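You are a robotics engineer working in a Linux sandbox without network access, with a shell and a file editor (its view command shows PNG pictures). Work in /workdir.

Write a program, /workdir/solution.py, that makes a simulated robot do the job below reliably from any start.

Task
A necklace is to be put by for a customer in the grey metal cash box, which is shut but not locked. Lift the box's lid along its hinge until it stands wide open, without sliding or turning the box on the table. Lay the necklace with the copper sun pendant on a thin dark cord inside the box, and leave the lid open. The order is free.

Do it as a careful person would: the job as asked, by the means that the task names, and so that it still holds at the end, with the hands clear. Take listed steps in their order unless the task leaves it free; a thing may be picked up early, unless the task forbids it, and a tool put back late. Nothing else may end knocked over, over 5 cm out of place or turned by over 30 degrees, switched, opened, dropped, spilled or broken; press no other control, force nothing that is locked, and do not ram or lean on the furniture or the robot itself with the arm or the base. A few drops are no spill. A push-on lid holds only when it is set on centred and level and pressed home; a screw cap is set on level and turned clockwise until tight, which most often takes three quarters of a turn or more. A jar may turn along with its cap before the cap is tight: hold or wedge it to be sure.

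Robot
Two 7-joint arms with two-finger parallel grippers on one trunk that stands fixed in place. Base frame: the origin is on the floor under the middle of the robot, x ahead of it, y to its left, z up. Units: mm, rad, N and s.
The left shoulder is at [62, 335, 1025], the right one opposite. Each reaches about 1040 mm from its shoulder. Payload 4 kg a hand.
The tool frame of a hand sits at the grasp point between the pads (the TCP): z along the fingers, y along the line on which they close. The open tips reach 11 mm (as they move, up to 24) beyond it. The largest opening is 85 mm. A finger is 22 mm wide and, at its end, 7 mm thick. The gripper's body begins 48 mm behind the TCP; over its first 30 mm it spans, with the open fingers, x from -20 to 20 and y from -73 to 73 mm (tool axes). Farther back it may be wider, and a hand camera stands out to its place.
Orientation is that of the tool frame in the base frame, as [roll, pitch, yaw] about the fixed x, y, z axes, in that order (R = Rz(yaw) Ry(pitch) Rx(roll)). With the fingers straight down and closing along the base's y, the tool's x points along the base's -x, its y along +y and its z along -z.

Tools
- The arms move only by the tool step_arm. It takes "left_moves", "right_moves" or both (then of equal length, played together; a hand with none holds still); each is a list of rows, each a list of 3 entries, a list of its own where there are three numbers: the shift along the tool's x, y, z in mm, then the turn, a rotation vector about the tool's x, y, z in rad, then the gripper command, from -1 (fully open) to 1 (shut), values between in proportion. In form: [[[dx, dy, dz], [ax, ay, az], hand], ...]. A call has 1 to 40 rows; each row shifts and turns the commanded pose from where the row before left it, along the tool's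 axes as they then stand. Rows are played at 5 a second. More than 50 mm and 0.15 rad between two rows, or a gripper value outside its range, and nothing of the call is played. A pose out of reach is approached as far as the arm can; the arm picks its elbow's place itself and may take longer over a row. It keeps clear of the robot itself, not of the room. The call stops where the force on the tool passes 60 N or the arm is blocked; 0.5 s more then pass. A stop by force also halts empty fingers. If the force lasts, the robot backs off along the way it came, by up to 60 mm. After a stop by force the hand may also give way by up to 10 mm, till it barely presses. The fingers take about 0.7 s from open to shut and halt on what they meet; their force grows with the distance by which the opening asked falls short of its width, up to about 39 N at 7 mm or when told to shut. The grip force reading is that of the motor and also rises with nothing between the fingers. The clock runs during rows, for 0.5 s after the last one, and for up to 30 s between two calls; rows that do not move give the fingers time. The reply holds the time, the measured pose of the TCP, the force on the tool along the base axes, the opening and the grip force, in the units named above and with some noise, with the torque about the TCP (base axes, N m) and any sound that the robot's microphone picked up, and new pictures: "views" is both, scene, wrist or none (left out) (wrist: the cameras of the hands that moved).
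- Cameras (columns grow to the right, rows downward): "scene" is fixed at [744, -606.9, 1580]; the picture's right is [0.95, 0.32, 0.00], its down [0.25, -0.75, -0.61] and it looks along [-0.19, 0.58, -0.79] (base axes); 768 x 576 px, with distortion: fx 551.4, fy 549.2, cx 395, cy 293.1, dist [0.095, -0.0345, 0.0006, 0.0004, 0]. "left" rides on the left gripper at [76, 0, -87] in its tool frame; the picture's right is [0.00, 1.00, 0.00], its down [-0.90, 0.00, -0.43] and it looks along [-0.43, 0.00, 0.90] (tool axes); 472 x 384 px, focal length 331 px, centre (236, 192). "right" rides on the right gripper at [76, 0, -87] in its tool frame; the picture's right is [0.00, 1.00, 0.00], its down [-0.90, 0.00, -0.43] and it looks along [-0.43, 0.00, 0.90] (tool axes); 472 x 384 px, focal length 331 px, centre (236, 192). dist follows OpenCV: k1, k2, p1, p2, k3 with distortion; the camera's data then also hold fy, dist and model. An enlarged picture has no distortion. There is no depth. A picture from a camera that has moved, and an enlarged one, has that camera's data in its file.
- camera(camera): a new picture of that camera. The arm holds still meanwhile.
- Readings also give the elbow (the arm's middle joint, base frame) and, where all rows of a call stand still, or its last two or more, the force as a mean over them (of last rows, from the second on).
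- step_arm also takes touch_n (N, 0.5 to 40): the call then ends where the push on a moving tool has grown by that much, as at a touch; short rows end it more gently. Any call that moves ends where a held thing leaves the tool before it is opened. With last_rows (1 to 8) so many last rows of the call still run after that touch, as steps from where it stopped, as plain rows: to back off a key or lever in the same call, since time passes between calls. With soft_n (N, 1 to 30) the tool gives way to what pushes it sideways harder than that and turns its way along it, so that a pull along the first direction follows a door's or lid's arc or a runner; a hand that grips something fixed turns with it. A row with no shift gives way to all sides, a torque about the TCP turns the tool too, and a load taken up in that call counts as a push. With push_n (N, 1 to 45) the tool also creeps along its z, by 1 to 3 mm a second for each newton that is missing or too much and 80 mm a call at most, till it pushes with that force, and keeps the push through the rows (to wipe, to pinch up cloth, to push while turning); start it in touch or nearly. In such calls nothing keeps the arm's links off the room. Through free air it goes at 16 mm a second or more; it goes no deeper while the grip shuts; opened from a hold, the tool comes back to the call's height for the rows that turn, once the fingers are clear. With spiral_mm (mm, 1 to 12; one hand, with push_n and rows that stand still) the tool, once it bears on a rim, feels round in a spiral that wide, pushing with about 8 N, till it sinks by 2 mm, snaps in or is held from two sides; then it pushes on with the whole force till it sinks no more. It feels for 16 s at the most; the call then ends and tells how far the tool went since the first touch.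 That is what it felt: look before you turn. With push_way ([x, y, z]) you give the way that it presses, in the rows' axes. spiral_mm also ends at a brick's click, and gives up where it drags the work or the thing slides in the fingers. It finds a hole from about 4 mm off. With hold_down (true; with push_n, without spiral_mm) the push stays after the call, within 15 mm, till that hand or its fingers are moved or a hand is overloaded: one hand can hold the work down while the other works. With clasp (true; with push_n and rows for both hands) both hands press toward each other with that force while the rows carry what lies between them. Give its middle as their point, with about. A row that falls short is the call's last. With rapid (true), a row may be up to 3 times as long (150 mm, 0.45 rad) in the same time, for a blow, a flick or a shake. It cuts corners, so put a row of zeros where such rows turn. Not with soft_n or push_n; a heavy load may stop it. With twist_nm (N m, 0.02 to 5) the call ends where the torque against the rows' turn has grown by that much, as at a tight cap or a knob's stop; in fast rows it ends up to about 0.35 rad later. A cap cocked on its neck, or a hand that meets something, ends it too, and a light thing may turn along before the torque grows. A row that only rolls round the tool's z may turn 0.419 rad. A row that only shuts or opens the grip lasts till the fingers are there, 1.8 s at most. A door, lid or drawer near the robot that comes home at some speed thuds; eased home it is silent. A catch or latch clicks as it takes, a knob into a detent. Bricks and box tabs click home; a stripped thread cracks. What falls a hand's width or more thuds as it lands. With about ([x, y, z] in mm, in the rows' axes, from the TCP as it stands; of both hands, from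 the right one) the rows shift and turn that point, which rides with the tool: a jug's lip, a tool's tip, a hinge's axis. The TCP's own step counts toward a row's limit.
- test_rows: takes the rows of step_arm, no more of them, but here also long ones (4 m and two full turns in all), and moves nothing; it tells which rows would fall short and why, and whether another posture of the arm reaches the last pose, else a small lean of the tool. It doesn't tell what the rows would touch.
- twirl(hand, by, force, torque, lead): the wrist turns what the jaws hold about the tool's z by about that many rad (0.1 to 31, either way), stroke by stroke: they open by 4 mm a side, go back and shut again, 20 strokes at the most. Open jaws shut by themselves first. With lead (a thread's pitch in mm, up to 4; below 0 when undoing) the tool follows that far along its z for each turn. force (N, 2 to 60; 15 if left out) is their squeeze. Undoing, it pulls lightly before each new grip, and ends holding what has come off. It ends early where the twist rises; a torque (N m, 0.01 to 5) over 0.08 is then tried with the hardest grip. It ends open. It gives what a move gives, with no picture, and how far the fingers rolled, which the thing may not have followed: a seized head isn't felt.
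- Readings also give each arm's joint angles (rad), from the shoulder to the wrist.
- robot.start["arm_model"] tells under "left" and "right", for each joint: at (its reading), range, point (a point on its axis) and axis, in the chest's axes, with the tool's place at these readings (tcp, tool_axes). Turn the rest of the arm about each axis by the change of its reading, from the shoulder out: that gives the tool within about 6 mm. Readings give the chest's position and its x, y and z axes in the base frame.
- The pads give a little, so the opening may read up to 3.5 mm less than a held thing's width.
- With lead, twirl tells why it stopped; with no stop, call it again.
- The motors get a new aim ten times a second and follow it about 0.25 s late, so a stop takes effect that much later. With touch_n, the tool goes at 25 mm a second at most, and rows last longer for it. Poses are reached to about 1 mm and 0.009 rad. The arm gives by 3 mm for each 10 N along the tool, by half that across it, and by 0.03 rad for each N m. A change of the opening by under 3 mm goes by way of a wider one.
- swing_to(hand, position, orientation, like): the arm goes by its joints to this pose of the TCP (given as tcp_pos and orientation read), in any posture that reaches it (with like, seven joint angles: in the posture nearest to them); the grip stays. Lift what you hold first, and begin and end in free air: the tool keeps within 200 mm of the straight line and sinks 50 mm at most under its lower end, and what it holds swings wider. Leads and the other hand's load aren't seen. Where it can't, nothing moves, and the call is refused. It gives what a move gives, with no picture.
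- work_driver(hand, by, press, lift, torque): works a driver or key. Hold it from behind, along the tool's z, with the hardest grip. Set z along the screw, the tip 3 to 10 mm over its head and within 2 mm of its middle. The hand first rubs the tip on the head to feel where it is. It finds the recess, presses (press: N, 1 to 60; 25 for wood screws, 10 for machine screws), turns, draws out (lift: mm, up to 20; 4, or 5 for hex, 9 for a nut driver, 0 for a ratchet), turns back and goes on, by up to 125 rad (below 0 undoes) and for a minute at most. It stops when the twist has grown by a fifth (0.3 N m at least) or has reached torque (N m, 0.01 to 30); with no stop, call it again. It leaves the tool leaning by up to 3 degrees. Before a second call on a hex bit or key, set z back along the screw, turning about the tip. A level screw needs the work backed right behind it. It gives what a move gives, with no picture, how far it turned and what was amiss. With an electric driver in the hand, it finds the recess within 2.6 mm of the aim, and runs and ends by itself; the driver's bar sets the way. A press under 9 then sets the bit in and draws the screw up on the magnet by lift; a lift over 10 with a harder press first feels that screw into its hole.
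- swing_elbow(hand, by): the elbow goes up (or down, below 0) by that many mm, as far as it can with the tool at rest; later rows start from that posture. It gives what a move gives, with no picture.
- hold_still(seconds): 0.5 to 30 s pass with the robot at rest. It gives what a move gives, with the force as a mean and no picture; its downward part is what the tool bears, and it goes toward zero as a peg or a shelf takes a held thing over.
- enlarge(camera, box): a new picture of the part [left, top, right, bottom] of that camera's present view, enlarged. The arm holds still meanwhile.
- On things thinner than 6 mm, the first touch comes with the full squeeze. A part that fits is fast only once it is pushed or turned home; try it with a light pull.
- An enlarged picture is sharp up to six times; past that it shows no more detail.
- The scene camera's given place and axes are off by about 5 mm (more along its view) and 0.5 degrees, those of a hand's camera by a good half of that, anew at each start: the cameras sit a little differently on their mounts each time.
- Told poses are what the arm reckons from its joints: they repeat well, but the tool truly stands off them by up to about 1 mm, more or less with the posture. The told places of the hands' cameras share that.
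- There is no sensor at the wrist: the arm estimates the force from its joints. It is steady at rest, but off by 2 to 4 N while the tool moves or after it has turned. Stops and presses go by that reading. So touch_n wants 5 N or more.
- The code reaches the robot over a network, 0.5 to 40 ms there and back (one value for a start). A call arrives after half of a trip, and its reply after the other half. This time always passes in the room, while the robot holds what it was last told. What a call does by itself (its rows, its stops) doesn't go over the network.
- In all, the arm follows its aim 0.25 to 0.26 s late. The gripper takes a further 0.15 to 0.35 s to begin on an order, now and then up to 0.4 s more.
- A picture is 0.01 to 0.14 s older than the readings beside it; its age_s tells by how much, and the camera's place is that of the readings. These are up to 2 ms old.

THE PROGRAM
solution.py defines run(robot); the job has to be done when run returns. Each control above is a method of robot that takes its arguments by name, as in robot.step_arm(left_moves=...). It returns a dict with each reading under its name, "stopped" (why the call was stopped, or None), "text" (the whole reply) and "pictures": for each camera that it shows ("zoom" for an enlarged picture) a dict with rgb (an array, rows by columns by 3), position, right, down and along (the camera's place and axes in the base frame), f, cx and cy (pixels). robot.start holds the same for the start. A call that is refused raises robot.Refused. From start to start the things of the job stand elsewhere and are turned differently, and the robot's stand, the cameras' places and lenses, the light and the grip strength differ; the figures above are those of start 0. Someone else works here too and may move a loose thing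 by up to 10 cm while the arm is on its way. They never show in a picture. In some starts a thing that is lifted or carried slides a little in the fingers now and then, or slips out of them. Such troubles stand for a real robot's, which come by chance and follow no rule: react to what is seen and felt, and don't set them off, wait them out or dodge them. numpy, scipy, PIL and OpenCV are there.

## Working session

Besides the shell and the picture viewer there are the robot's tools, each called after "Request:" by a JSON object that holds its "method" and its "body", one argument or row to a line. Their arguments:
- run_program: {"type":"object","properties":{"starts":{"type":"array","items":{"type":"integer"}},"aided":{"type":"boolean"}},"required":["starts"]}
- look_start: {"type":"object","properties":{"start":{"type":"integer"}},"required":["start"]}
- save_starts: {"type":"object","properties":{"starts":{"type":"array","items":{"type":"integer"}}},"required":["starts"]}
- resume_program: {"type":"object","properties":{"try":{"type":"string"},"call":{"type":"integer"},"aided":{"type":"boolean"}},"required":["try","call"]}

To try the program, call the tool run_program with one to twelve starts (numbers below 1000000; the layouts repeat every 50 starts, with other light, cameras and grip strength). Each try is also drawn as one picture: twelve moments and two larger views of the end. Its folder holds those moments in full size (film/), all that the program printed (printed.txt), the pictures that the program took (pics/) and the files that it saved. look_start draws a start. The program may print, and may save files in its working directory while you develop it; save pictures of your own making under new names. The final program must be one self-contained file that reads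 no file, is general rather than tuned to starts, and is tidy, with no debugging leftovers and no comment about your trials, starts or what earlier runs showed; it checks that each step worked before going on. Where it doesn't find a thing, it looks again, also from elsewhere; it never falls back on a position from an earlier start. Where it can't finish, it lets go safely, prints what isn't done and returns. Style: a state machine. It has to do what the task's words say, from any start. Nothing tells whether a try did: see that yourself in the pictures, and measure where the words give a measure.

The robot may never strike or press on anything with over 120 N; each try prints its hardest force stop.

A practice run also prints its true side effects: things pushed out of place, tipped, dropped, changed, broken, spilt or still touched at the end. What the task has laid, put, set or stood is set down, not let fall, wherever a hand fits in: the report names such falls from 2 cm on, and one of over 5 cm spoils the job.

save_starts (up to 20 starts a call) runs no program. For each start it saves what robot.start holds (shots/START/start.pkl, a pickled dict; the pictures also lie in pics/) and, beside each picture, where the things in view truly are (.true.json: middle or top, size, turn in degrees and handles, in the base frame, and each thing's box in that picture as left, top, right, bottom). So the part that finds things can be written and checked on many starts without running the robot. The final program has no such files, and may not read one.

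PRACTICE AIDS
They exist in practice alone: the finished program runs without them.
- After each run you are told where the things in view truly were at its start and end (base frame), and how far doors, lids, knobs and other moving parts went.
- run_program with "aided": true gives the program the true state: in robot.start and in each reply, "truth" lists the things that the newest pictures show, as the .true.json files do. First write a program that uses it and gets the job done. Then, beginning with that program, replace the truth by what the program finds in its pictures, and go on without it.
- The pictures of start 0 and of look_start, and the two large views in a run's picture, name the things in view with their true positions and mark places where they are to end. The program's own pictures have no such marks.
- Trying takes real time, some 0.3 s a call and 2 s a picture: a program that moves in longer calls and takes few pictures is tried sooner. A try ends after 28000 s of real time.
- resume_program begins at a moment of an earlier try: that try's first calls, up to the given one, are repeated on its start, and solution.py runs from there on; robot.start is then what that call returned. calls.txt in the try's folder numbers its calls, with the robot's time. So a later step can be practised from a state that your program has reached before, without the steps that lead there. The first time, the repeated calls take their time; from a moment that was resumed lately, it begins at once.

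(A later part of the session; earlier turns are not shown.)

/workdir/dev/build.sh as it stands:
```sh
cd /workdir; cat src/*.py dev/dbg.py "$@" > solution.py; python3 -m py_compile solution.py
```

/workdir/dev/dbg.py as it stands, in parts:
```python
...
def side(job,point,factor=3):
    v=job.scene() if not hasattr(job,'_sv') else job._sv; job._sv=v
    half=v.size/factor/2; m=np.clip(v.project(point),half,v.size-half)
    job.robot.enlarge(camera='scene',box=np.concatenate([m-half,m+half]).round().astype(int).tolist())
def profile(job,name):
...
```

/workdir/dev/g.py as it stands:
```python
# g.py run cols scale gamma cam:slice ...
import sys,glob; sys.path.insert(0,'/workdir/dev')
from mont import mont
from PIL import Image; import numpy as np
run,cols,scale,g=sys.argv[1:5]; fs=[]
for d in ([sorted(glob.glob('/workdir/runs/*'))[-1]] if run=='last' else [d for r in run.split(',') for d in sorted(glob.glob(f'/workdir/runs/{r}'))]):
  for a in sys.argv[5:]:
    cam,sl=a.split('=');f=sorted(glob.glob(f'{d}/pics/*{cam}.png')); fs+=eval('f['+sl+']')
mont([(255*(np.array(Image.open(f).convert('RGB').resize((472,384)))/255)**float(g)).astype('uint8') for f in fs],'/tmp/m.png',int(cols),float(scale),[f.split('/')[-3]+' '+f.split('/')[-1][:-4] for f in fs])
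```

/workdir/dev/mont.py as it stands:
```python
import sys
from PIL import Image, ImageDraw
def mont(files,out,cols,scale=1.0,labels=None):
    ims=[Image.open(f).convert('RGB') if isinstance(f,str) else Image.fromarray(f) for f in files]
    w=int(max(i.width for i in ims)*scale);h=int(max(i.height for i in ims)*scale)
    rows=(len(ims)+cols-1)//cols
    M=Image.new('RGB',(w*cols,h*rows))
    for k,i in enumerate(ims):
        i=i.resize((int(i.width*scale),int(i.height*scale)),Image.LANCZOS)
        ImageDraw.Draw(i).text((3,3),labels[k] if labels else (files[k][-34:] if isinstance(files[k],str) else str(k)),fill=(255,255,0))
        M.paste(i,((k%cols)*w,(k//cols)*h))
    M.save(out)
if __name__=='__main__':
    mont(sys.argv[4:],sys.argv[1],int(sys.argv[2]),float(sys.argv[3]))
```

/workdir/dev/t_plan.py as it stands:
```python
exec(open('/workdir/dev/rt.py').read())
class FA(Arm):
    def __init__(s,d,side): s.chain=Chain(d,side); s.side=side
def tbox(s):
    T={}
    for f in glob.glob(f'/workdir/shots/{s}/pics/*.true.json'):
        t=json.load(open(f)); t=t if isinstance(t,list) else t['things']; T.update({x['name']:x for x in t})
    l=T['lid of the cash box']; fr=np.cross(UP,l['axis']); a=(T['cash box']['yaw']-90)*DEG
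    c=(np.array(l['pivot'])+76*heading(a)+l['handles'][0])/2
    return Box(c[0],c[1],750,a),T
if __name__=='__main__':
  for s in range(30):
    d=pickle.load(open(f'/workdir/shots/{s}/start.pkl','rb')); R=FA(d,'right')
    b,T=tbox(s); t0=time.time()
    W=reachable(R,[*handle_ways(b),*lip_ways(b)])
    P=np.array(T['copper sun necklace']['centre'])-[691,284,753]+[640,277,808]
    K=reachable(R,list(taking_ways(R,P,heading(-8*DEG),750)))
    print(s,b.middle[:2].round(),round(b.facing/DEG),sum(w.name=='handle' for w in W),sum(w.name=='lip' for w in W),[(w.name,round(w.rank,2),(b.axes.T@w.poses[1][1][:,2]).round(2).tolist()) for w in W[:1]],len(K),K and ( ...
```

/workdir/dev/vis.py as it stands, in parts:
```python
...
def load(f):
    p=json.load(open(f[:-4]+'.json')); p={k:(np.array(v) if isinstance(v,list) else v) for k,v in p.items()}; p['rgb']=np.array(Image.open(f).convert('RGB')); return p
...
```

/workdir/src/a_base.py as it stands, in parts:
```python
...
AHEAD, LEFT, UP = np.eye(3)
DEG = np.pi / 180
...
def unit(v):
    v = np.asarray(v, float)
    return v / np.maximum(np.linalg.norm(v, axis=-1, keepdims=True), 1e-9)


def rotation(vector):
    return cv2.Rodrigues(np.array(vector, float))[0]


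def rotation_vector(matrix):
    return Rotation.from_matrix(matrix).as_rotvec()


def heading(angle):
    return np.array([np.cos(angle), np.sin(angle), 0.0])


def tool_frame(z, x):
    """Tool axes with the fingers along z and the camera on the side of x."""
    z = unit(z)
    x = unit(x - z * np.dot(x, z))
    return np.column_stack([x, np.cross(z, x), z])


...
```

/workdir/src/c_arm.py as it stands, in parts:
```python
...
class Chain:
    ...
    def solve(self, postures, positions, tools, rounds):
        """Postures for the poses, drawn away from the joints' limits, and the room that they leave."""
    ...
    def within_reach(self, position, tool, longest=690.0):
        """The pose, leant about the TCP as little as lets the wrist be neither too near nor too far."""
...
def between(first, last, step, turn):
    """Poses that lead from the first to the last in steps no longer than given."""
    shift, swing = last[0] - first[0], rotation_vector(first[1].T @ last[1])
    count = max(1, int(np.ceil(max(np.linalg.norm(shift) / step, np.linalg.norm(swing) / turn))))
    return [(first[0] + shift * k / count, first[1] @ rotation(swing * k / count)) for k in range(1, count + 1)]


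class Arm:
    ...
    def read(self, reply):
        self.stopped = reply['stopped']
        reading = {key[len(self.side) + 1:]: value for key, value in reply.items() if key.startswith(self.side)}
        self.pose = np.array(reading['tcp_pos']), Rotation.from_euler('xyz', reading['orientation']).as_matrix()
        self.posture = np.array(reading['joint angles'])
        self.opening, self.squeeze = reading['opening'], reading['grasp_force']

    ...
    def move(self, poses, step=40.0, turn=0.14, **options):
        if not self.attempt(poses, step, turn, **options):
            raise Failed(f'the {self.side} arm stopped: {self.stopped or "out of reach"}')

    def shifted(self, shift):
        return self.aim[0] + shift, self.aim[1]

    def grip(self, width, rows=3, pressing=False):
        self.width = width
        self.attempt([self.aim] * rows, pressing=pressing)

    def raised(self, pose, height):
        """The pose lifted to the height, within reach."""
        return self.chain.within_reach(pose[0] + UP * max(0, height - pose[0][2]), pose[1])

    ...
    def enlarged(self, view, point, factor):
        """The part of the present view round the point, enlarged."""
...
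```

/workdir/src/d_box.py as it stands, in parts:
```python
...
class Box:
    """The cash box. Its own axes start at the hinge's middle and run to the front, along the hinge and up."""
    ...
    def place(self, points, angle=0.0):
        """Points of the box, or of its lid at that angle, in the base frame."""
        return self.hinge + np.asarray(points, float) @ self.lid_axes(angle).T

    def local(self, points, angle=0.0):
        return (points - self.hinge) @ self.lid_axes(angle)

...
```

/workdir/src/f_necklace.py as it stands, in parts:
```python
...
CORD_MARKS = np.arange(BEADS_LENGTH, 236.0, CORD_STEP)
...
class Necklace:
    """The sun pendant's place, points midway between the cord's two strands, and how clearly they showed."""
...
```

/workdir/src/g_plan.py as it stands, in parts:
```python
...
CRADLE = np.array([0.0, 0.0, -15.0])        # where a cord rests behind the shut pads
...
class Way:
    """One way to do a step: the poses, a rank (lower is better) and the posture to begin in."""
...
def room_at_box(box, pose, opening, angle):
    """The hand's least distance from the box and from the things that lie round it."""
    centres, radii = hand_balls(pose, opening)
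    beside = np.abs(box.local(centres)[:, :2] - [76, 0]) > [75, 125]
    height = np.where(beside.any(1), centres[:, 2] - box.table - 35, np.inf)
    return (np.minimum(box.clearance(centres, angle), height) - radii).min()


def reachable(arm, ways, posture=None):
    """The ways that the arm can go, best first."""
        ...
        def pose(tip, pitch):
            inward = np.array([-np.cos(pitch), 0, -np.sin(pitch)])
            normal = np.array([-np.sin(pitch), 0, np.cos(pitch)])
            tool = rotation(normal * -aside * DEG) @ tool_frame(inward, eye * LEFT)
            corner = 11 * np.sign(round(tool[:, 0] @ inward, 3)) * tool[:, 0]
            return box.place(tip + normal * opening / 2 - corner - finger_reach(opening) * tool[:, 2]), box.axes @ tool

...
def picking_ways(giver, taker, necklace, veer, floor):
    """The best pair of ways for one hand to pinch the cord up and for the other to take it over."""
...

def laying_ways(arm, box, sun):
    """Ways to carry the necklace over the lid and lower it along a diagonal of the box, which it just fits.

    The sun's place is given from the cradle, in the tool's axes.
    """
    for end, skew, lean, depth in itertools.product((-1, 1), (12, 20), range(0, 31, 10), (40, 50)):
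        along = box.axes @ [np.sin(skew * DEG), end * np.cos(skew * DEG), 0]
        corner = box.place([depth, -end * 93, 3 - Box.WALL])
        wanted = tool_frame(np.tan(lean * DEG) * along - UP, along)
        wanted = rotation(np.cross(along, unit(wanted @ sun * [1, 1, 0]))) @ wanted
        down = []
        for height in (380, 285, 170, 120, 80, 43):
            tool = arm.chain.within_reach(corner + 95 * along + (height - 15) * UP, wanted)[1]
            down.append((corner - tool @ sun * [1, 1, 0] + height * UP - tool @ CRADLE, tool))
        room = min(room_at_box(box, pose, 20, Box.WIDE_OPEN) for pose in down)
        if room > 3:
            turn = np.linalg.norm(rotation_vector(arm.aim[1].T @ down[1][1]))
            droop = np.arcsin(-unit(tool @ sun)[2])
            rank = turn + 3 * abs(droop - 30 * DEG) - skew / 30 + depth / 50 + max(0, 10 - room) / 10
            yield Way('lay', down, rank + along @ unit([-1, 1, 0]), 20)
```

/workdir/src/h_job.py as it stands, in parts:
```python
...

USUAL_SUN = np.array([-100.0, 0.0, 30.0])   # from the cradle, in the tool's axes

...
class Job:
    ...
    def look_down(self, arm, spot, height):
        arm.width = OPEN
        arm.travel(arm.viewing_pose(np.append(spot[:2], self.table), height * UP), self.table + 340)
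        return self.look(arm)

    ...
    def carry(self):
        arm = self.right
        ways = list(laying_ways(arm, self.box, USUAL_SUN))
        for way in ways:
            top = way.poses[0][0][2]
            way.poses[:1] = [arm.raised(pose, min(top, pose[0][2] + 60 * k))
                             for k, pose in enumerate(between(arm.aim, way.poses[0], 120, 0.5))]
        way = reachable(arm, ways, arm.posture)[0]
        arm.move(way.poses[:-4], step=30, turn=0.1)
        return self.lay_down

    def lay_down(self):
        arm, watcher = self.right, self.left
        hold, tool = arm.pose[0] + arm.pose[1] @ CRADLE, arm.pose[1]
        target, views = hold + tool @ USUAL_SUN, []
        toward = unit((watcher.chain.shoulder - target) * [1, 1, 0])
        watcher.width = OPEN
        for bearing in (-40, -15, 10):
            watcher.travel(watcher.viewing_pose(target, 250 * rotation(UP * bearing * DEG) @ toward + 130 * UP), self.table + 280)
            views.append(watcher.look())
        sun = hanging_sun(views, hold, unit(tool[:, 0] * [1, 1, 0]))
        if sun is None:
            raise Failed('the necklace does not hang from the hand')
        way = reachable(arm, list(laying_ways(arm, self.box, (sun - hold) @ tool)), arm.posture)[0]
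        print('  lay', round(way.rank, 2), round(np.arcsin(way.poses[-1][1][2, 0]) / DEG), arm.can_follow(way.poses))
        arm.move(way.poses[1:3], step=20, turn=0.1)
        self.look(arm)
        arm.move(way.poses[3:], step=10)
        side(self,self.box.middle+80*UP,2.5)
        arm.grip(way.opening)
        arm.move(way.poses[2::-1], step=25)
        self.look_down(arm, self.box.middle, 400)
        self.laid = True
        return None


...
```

```bash
cd /workdir; cat dev/rt.py; cat > dev/t_lay.py <<'E'
exec(open('/workdir/dev/t_plan.py').read().split("if __name__")[0])
for s in range(30):
    b,T=tbox(s); print(s,b.middle[:2].round(),round(b.facing/DEG)%360, np.round(T['copper sun necklace']['centre']))
E
python3 dev/t_lay.py
```

```text
import json,glob,pickle,time,sys,os
exec(''.join(open(f).read() for f in sorted(glob.glob('/workdir/src/*.py'))))
from PIL import Image
np.set_printoptions(suppress=True,precision=2,linewidth=170)
C_AX=np.array([[0,1,0],[-.9025,0,-.4307],[-.4307,0,.9025]]); C_P=np.array([76.5,0,-86.5])
def loadpic(f):
    p=json.load(open(f[:-4]+'.json')); p={k:(np.array(v) if isinstance(v,list) else v) for k,v in p.items()}; p['rgb']=np.array(Image.open(f).convert('RGB')); return p
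def toolpose(pic):
    A=np.array([pic[k] for k in ('right','down','along')]); R=A.T@C_AX; return pic['position']-R@C_P,R
def show_ortho(v,x0,x1,y0,y1,z,res,grid=10):
    X,Y=np.meshgrid(np.arange(x0,x1,res),np.arange(y1,y0,-res))
    im=np.ascontiguousarray(sample(v.rgb,v.project(np.stack([X,Y,X*0+z],-1))).astype(np.uint8))
    if grid:
        for x in range(int(np.ceil(x0/grid))*grid,int(x1),grid):
            for y in range(int(np.ceil(y0/grid))*grid,int(y1),grid): cv2.circle(im,(int((x-x0)/res),int((y1-y)/res)),1,(0,255,255),-1)
            if x%(2*grid)==0: cv2.putText(im,str(x),(int((x-x0)/res)-12,10),0,.4,(255,255,0))
        for y in range(int(np.ceil(y0/grid))*grid,int(y1),grid): cv2.putText(im,str(y),(0,int((y1-y)/res)+4),0,.4,(255,255,0))
    return im
def start_mount(s,side):
    d=pickle.load(open(f'/workdir/shots/{s}/start.pkl','rb'))
    R=Rotation.from_euler('xyz',d[side+'_orientation']).as_matrix();p=np.array(d[side+'_tcp_pos'])
    return fit_mount([(View(d['pictures'][side]),finger_lines(p,R,d[side+'_opening']))])
0 [ 666. -242.] 358 [691. 284. 753.]
1 [ 634. -314.] 196 [691. 234. 753.]
2 [ 662. -379.] 354 [741. 234. 753.]
3 [ 688. -372.] 282 [741. 284. 753.]
4 [ 646. -344.] 325 [691. 284. 753.]
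5 [ 645. -400.] 314 [691. 284. 753.]
6 [ 705. -302.] 0 [691. 334. 753.]
7 [ 754. -295.] 195 [791. 234. 753.]
8 [ 790. -227.] 184 [791. 334. 753.]
9 [ 703. -277.] 191 [741. 334. 753.]
10 [ 696. -291.] 204 [741. 234. 753.]
11 [ 607. -419.] 348 [691. 234. 753.]
12 [ 752. -251.] 259 [791. 284. 753.]
13 [ 748. -357.] 212 [791. 284. 753.]
14 [ 751. -466.] 97 [791. 234. 753.]
15 [ 714. -359.] 182 [791. 284. 753.]
16 [ 720. -333.] 177 [741. 284. 753.]
17 [ 730. -231.] 164 [791. 284. 753.]
18 [ 696. -328.] 29 [741. 284. 753.]
19 [ 625. -358.] 176 [691. 284. 753.]
20 [ 705. -407.] 328 [741. 284. 753.]
21 [ 678. -264.] 195 [741. 334. 753.]
22 [ 689. -321.] 103 [741. 284. 753.]
23 [ 771. -343.] 18 [791. 284. 753.]
24 [ 683. -290.] 87 [741. 284. 753.]
25 [ 714. -333.] 178 [691. 284. 753.]
26 [ 659. -301.] 179 [741. 284. 753.]
27 [ 606. -333.] 183 [691. 334. 753.]
28 [ 714. -280.] 201 [741. 284. 753.]
29 [ 625. -407.] 186 [691. 284. 753.]
```

```bash
cd /workdir; grep -h -E "hang|lay" runs/039*/printed.txt runs/040*/printed.txt runs/041*/printed.txt; python3 dev/g.py '036*,038*,039*,040*' 6 .6 .8 right=-3:
```

```text
  hang [0.18000000715255737, 0.4000000059604645, 0.5299999713897705] [-98.6  -1.4 -57.5]
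  lay 0.25 10 True
  hang [0.3400000035762787, 0.4399999976158142, 0.5] [-102.    -0.6  -35. ]
  lay 0.1 20 True
  hang [0.4099999964237213, 0.4300000071525574, 0.41999998688697815] [-104.3    4.7  -22.5]
  lay -0.01 30 True
  hang [0.27000001072883606, 0.15000000596046448, 0.4699999988079071] [-103.4  -20.8  -27.5]
  lay 0.71 15 True
```

View /tmp/m.png

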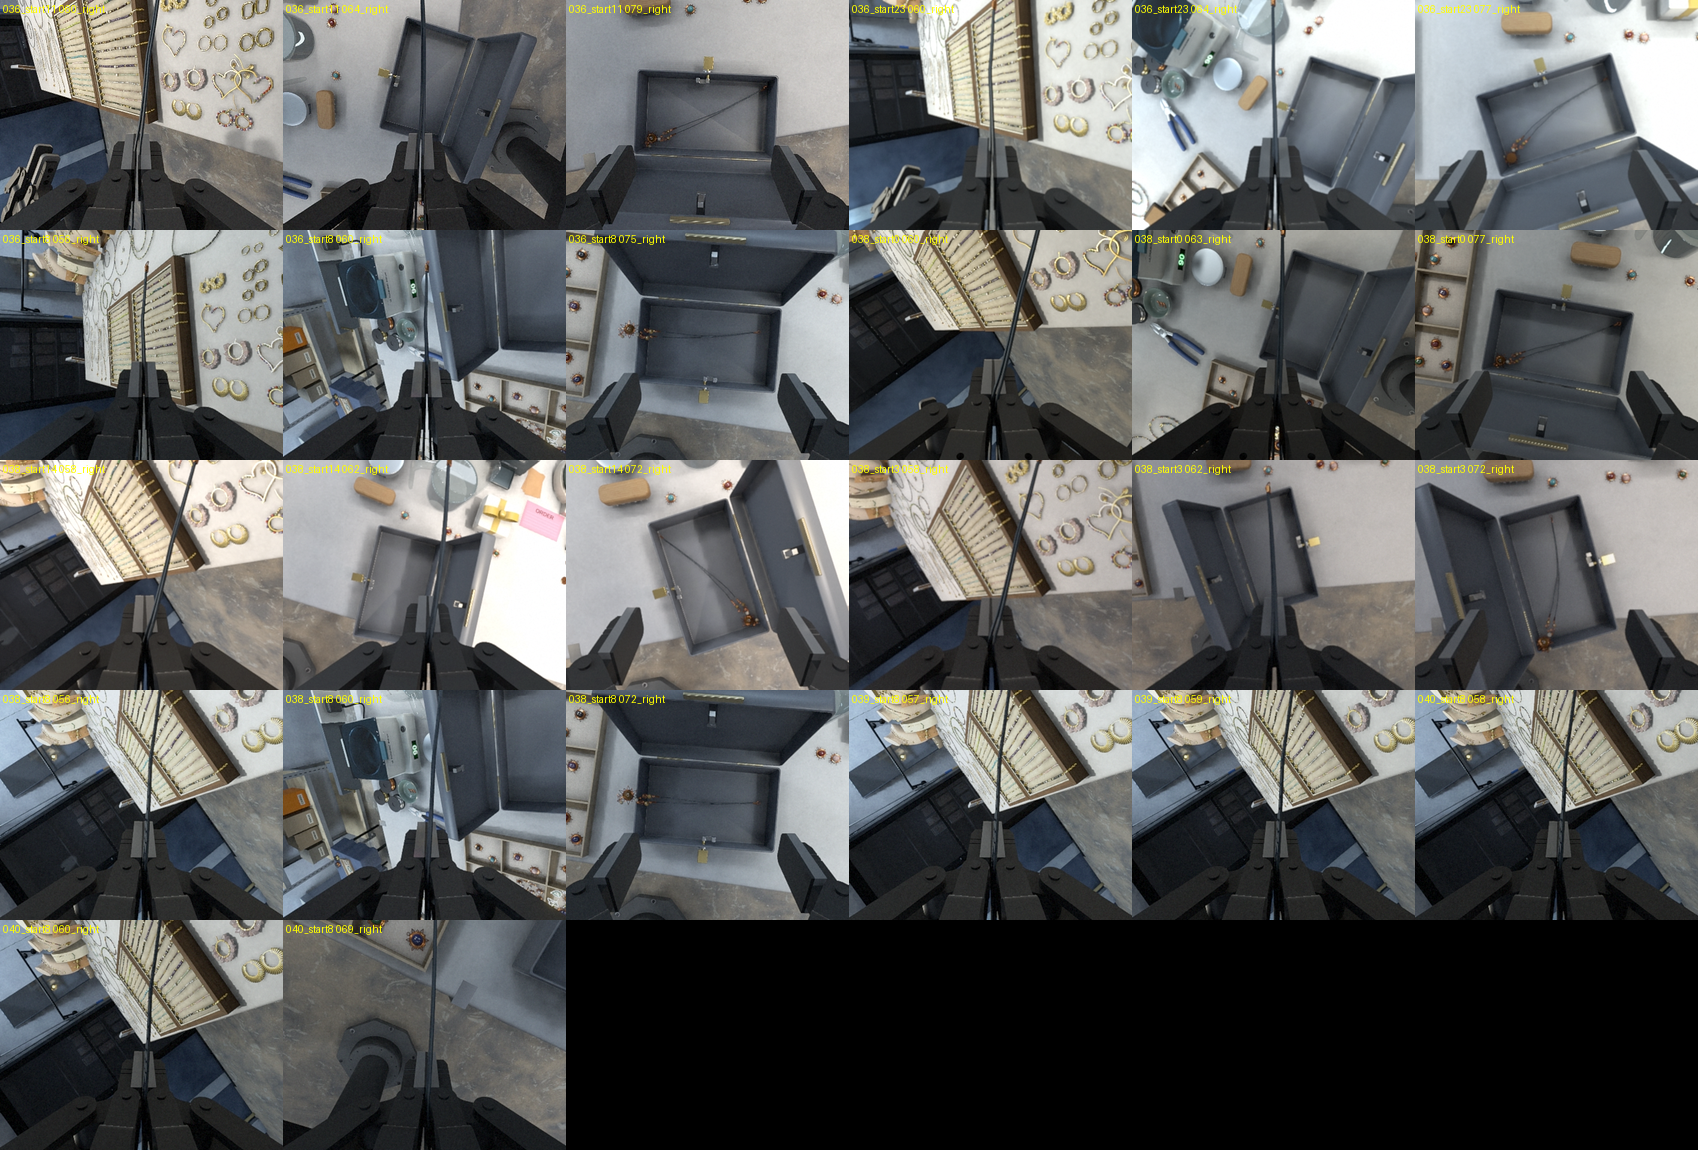

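```bash
cd /workdir; python3 - <<'E'
import re
s=open('src/g_plan.py').read()
i=s.index('def laying_ways')
s=s[:i]+'''def hanging_axes(tool):
    """The axes that a cradled necklace keeps to: up, aside and toward its tail. It does not roll with the tool."""
    return tool_frame(tool[:, 0], UP)


def laying_ways(arm, box, sun):
    """Ways to lower the necklace along a diagonal of the box, which it just fits.

    The pendant goes in first, well clear of the wall, and is then brought up to it to make room for the tail.
    The sun's place is given from the cradle, in the hanging axes.
    """
    for end, skew, lean, forward in itertools.product((-1, 1), (-21, -15, 15, 21), range(-8, 33, 8), (0, 8, 16)):
        along = box.axes @ [np.sin(skew * DEG), end * np.cos(skew * DEG), 0]
        corner = box.place([76 + forward - 115 * np.sin(skew * DEG), -end * 106, -Box.WALL])
        wanted = tool_frame(np.tan(lean * DEG) * along - UP, along)
        for _ in range(2):
            wanted = rotation(np.cross(along, unit(hanging_axes(wanted) @ sun * [1, 1, 0]))) @ wanted
            wanted = arm.chain.within_reach(corner + 100 * along + 80 * UP, wanted, 705)[1]
        drop, down = -(hanging_axes(wanted) @ sun)[2], []
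        for height, back in ((380, 20), (300, 20), (drop + 130, 20), (drop + 85, 20), (drop + 38, 20), (drop + 28, 0), (0, 5)):
            height = max(height, 46)
            tool = arm.chain.within_reach(corner + 115 * along + (height - 15) * UP, wanted, 710)[1]
            cradle = corner + back * along - hanging_axes(tool) @ sun * [1, 1, 0] + height * UP
            down.append((cradle - tool @ CRADLE, tool))
        room = min(room_at_box(box, pose, 20, Box.WIDE_OPEN) for pose in down[2:])
        if room > 1:
            turn = np.linalg.norm(rotation_vector(arm.aim[1].T @ down[1][1]))
            droop = np.arcsin(drop / np.linalg.norm(sun))
            aside = forward + 115 * np.sin(abs(skew) * DEG)
            rank = turn + 4 * abs(droop - 33 * DEG) - abs(skew) / 20 + max(0, aside - 42) / 10 + max(0, 9 - room) / 8
            yield Way('lay', down, rank + along @ unit([-1, 1, 0]), 20)

'''
open('src/g_plan.py','w').write(s)
s=open('src/h_job.py').read()
s=s.replace("USUAL_SUN = np.array([-100.0, 0.0, 30.0])   # from the cradle, in the tool's axes","USUAL_SUN = np.array([-25.0, 0.0, -104.0])   # from the cradle, in the hanging axes")
s=s.replace("arm.move(way.poses[:-4], step=30, turn=0.1)","arm.move(way.poses[:-5], step=30, turn=0.1)")
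s=s.replace("hold + tool @ USUAL_SUN","hold + hanging_axes(tool) @ USUAL_SUN")
i=s.index("        way = reachable(arm, list(laying_ways(arm, self.box, (sun"); j=s.index("        self.laid = True")
s=s[:i]+'''        profile(self,'hang')
        ways = [way for way in laying_ways(arm, self.box, (sun - hold) @ hanging_axes(tool)) if way.poses[1][1][:, 0] @ tool[:, 0] > 0.5]
        way = reachable(arm, ways, arm.posture)[0]
        print('  lay', round(way.rank, 2), round(np.arcsin(way.poses[-1][1][2, 0]) / DEG), self.box.local(way.poses[-1][0]), (sun - hold) @ hanging_axes(tool))
        arm.move(way.poses[1:3], step=20, turn=0.1)
        arm.move(way.poses[3:], step=8)
        side(self,self.box.middle+80*UP,2.5)
        arm.grip(way.opening)
        arm.move([arm.shifted(60 * UP), *way.poses[2:0:-1]], step=25)
        view = self.look_down(arm, self.box.middle, 380)
        arm.enlarged(view, self.box.middle + 100 * unit(way.poses[-1][1][:, 0] * [1, 1, 0]) + 30 * UP, 2.5)
'''+s[j:]
open('src/h_job.py','w').write(s)
E
cat > dev/t_lay.py <<'E'
exec(open('/workdir/dev/t_plan.py').read().split("if __name__")[0])
for s in range(30):
    d=pickle.load(open(f'/workdir/shots/{s}/start.pkl','rb')); R=FA(d,'right'); L=FA(d,'left')
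    b,T=tbox(s); t0=time.time()
    sun=np.array(T['copper sun necklace']['centre'])-[691,284,753]+[580,292,751.5]
    n=Necklace(sun,sun+np.outer(CORD_MARKS,heading(-9*DEG)),None)
    pinch,take=picking_ways(L,R,n,-12*DEG,750)
    R.aim=take.poses[-1]; R.aim=R.raised(R.shifted(-50*R.aim[1][:,0]),960); R.posture=R.chain.solve(take.posture[None],R.aim[0][None],R.aim[1][None],20)[0][0]
    ways=list(laying_ways(R,b,USUAL_SUN))
    for way in ways:
        top=way.poses[0][0][2]
        way.poses[:1]=[R.raised(pose,min(top,pose[0][2]+60*k)) for k,pose in enumerate(between(R.aim,way.poses[0],120,0.5))]
    W=reachable(R,ways,R.posture); way=W[0]; t1=time.time()-t0
    for p in way.poses[:-5]: R.posture=R.chain.solve(R.posture[None],p[0][None],p[1][None],10)[0][0]
    R.aim=p; out=[]
    def desc(w): 
        t=b.axes.T@w.poses[-1][1]; return f'{w.rank:.1f} sk{np.arcsin(t[0,0])/DEG:.0f} le{np.arcsin(t[2,0])/DEG:.0f} ro{np.arcsin(t[2,1])/DEG:.0f} r{b.local(w.poses[-1][0])[0]:.0f} rm{min(room_at_box(b,p,20,Box.WIDE_OPEN) for p in w.poses[-5:]):.0f}'
    for sn in ([-5,20,-104],[-5,-20,-104],[-55,20,-90],[-55,-20,-90]):
        ws=reachable(R,[w for w in laying_ways(R,b,np.array(sn)) if w.poses[1][1][:,0]@p[1][:,0]>.5],R.posture); out.append(desc(ws[0]) if ws else 'NONE')
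    print(s,round(b.facing/DEG)%360,len(W),f'{t1:.1f}s',desc(way),'|',' | '.join(out))
E
python3 dev/t_lay.py
```

```text
0 358 138 1.1s -0.1 sk20 le16 ro0 r71 rm7 | 0.1 sk2 le32 ro0 r79 rm14 | -1.2 sk24 le32 ro0 r82 rm10 | -0.3 sk8 le0 ro0 r70 rm9 | -0.4 sk34 le0 ro0 r70 rm16
1 196 134 1.1s -0.5 sk-20 le16 ro-0 r81 rm17 | -1.6 sk-7 le32 ro0 r83 rm12 | -1.6 sk-28 le32 ro0 r79 rm13 | -1.2 sk-7 le8 ro0 r85 rm14 | -1.4 sk-34 le8 ro0 r84 rm19
2 354 136 0.7s -0.0 sk20 le16 ro0 r71 rm7 | 0.3 sk7 le32 ro0 r69 rm2 | -1.2 sk24 le32 ro0 r82 rm10 | -0.0 sk8 le0 ro0 r70 rm9 | -0.7 sk34 le8 ro0 r68 rm10
3 282 118 1.6s -0.1 sk20 le16 ro0 r71 rm7 | -1.1 sk24 le32 ro0 r82 rm10 | -1.0 sk2 le32 ro0 r79 rm14 | -1.1 sk34 le8 ro0 r68 rm10 | -1.0 sk8 le0 ro0 r70 rm9
4 325 138 1.2s 0.7 sk20 le16 ro0 r71 rm7 | -0.5 sk24 le32 ro0 r82 rm10 | -0.3 sk2 le32 ro0 r79 rm14 | -0.6 sk34 le8 ro0 r68 rm10 | -0.0 sk7 le8 ro0 r67 rm5
5 314 138 1.5s 0.4 sk20 le16 ro0 r71 rm7 | -0.6 sk24 le32 ro0 r82 rm10 | -0.5 sk2 le32 ro0 r79 rm14 | -0.8 sk34 le8 ro0 r68 rm10 | -0.3 sk1 le8 ro0 r77 rm15
6 0 140 1.4s -0.2 sk20 le16 ro0 r71 rm7 | -0.8 sk2 le32 ro0 r79 rm14 | -1.2 sk24 le32 ro0 r82 rm10 | -1.0 sk8 le0 ro0 r70 rm9 | -1.3 sk34 le0 ro0 r70 rm16
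7 195 140 1.0s -0.6 sk-20 le16 ro0 r81 rm17 | -1.3 sk-7 le32 ro0 r83 rm12 | -1.6 sk-28 le32 ro0 r79 rm13 | -1.4 sk-7 le8 ro0 r85 rm14 | -1.4 sk-34 le0 ro0 r82 rm19
8 184 139 1.4s -0.5 sk-20 le17 ro-4 r80 rm14 | -1.4 sk-7 le31 ro-7 r80 rm8 | -1.6 sk-28 le32 ro0 r79 rm13 | -1.2 sk-8 le0 ro-7 r81 rm12 | -1.6 sk-34 le4 ro-7 r82 rm17
9 191 138 1.6s -0.4 sk-20 le16 ro0 r81 rm17 | -1.6 sk-7 le32 ro-0 r83 rm12 | -1.6 sk-28 le32 ro-0 r79 rm13 | -1.5 sk-8 le0 ro0 r82 rm17 | -1.5 sk-34 le0 ro0 r82 rm19
10 204 138 0.7s -0.7 sk-20 le16 ro0 r81 rm17 | -1.6 sk-7 le32 ro0 r83 rm12 | -1.6 sk-28 le32 ro0 r79 rm13 | -1.4 sk-7 le8 ro0 r85 rm14 | -1.4 sk-34 le8 ro0 r84 rm19
11 348 136 1.3s 0.2 sk20 le16 ro0 r71 rm7 | -0.8 sk8 le24 ro0 r72 rm6 | -1.1 sk24 le32 ro-0 r82 rm10 | -0.7 sk8 le0 ro0 r70 rm9 | -1.2 sk34 le8 ro-0 r68 rm10
12 259 86 1.5s -0.4 sk20 le16 ro0 r71 rm7 | -1.3 sk24 le32 ro-0 r82 rm10 | -1.2 sk2 le32 ro-0 r79 rm14 | -1.6 sk34 le0 ro0 r70 rm16 | -1.5 sk8 le0 ro0 r70 rm9
13 212 101 1.5s -0.7 sk-20 le16 ro0 r81 rm17 | -1.6 sk-7 le32 ro0 r83 rm12 | -1.6 sk-28 le32 ro0 r79 rm13 | -1.6 sk-8 le0 ro0 r82 rm17 | -1.6 sk-34 le0 ro0 r82 rm19
14 97 118 1.1s -0.4 sk-20 le16 ro0 r81 rm17 | -1.5 sk-28 le32 ro-0 r79 rm13 | -1.5 sk-7 le32 ro-0 r83 rm12 | -1.5 sk-34 le0 ro0 r82 rm19 | -1.5 sk-8 le0 ro0 r82 rm17
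15 182 139 1.6s -0.5 sk-20 le16 ro-0 r81 rm17 | -1.5 sk-7 le32 ro0 r83 rm12 | -1.5 sk-28 le32 ro0 r79 rm13 | -1.5 sk-8 le0 ro0 r82 rm17 | -1.5 sk-34 le0 ro0 r82 rm19
16 177 140 1.6s -0.3 sk-20 le16 ro0 r81 rm17 | -1.5 sk-7 le32 ro-0 r83 rm12 | -1.5 sk-28 le32 ro-0 r79 rm13 | -1.4 sk-8 le0 ro0 r82 rm17 | -1.5 sk-34 le0 ro0 r82 rm19
17 164 138 1.6s -0.3 sk-20 le16 ro0 r81 rm17 | -1.3 sk-7 le28 ro-7 r80 rm9 | -1.3 sk-28 le32 ro-0 r79 rm13 | -1.2 sk-8 le0 ro0 r82 rm17 | -1.3 sk-34 le0 ro0 r82 rm19
18 29 129 1.5s -0.3 sk20 le16 ro0 r71 rm7 | -1.2 sk2 le32 ro-0 r79 rm14 | -1.4 sk24 le32 ro-0 r82 rm10 | -1.1 sk8 le0 ro0 r70 rm9 | -1.4 sk34 le8 ro-0 r68 rm10
19 176 136 1.3s -0.3 sk-20 le16 ro-0 r81 rm17 | -1.5 sk-7 le32 ro-0 r83 rm12 | -1.5 sk-28 le32 ro-0 r79 rm13 | -0.6 sk-7 le8 ro-0 r85 rm14 | -1.3 sk-34 le8 ro-0 r84 rm19
20 328 138 1.4s 0.9 sk20 le16 ro-0 r71 rm7 | -0.2 sk2 le29 ro-5 r81 rm10 | -0.1 sk24 le32 ro0 r82 rm10 | -0.5 sk8 le0 ro0 r70 rm9 | -0.5 sk34 le0 ro0 r70 rm16
21 195 136 1.4s -0.5 sk-20 le16 ro0 r81 rm17 | -1.6 sk-7 le32 ro0 r83 rm12 | -1.6 sk-28 le32 ro0 r79 rm13 | -0.8 sk-8 le0 ro0 r82 rm17 | -0.9 sk-34 le0 ro0 r82 rm19
22 103 102 1.8s -0.4 sk-20 le16 ro0 r81 rm17 | -1.4 sk-28 le32 ro0 r79 rm13 | -1.4 sk-7 le32 ro0 r83 rm12 | -1.2 sk-34 le0 ro0 r82 rm19 | -1.2 sk-8 le0 ro0 r82 rm17
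23 18 130 1.6s -0.0 sk14 le24 ro0 r79 rm12 | -1.0 sk2 le32 ro-0 r79 rm14 | -1.4 sk24 le32 ro-0 r82 rm10 | -1.2 sk8 le0 ro-1 r70 rm8 | -1.4 sk34 le1 ro-0 r70 rm16
24 87 104 1.5s -0.5 sk-20 le16 ro0 r81 rm17 | -1.5 sk-28 le32 ro0 r79 rm13 | -1.5 sk-7 le32 ro0 r83 rm12 | -1.1 sk-34 le0 ro0 r82 rm19 | -1.3 sk-7 le8 ro0 r85 rm14
25 178 139 1.2s -0.3 sk-20 le16 ro-0 r81 rm17 | -1.3 sk-7 le32 ro-0 r83 rm12 | -1.5 sk-28 le32 ro-0 r79 rm13 | -1.1 sk-7 le8 ro0 r85 rm14 | -1.3 sk-34 le0 ro0 r82 rm19
26 179 136 1.6s -0.3 sk-20 le16 ro0 r81 rm17 | -0.3 sk-7 le32 ro0 r83 rm12 | -1.5 sk-28 le32 ro0 r79 rm13 | 0.1 sk-8 le0 ro0 r82 rm17 | -0.8 sk-35 le16 ro0 r86 rm14
27 183 136 1.5s -0.5 sk-20 le16 ro-0 r81 rm17 | -1.5 sk-7 le32 ro0 r83 rm12 | -1.5 sk-28 le32 ro0 r79 rm13 | -1.3 sk-7 le8 ro0 r85 rm14 | -1.3 sk-34 le8 ro0 r84 rm19
28 201 138 1.6s -0.6 sk-20 le16 ro0 r81 rm17 | -1.6 sk-7 le32 ro0 r83 rm12 | -1.6 sk-28 le32 ro0 r79 rm13 | -1.6 sk-8 le0 ro0 r82 rm17 | -1.6 sk-34 le0 ro0 r82 rm19
29 186 132 1.3s -0.5 sk-20 le16 ro-0 r81 rm17 | -1.6 sk-7 le32 ro-0 r83 rm12 | -1.6 sk-28 le32 ro-0 r79 rm13 | -1.3 sk-7 le8 ro-0 r85 rm14 | -1.3 sk-34 le8 ro-0 r84 rm19
```

```bash
cd /workdir; sh dev/build.sh
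```

```text
(no output)
```

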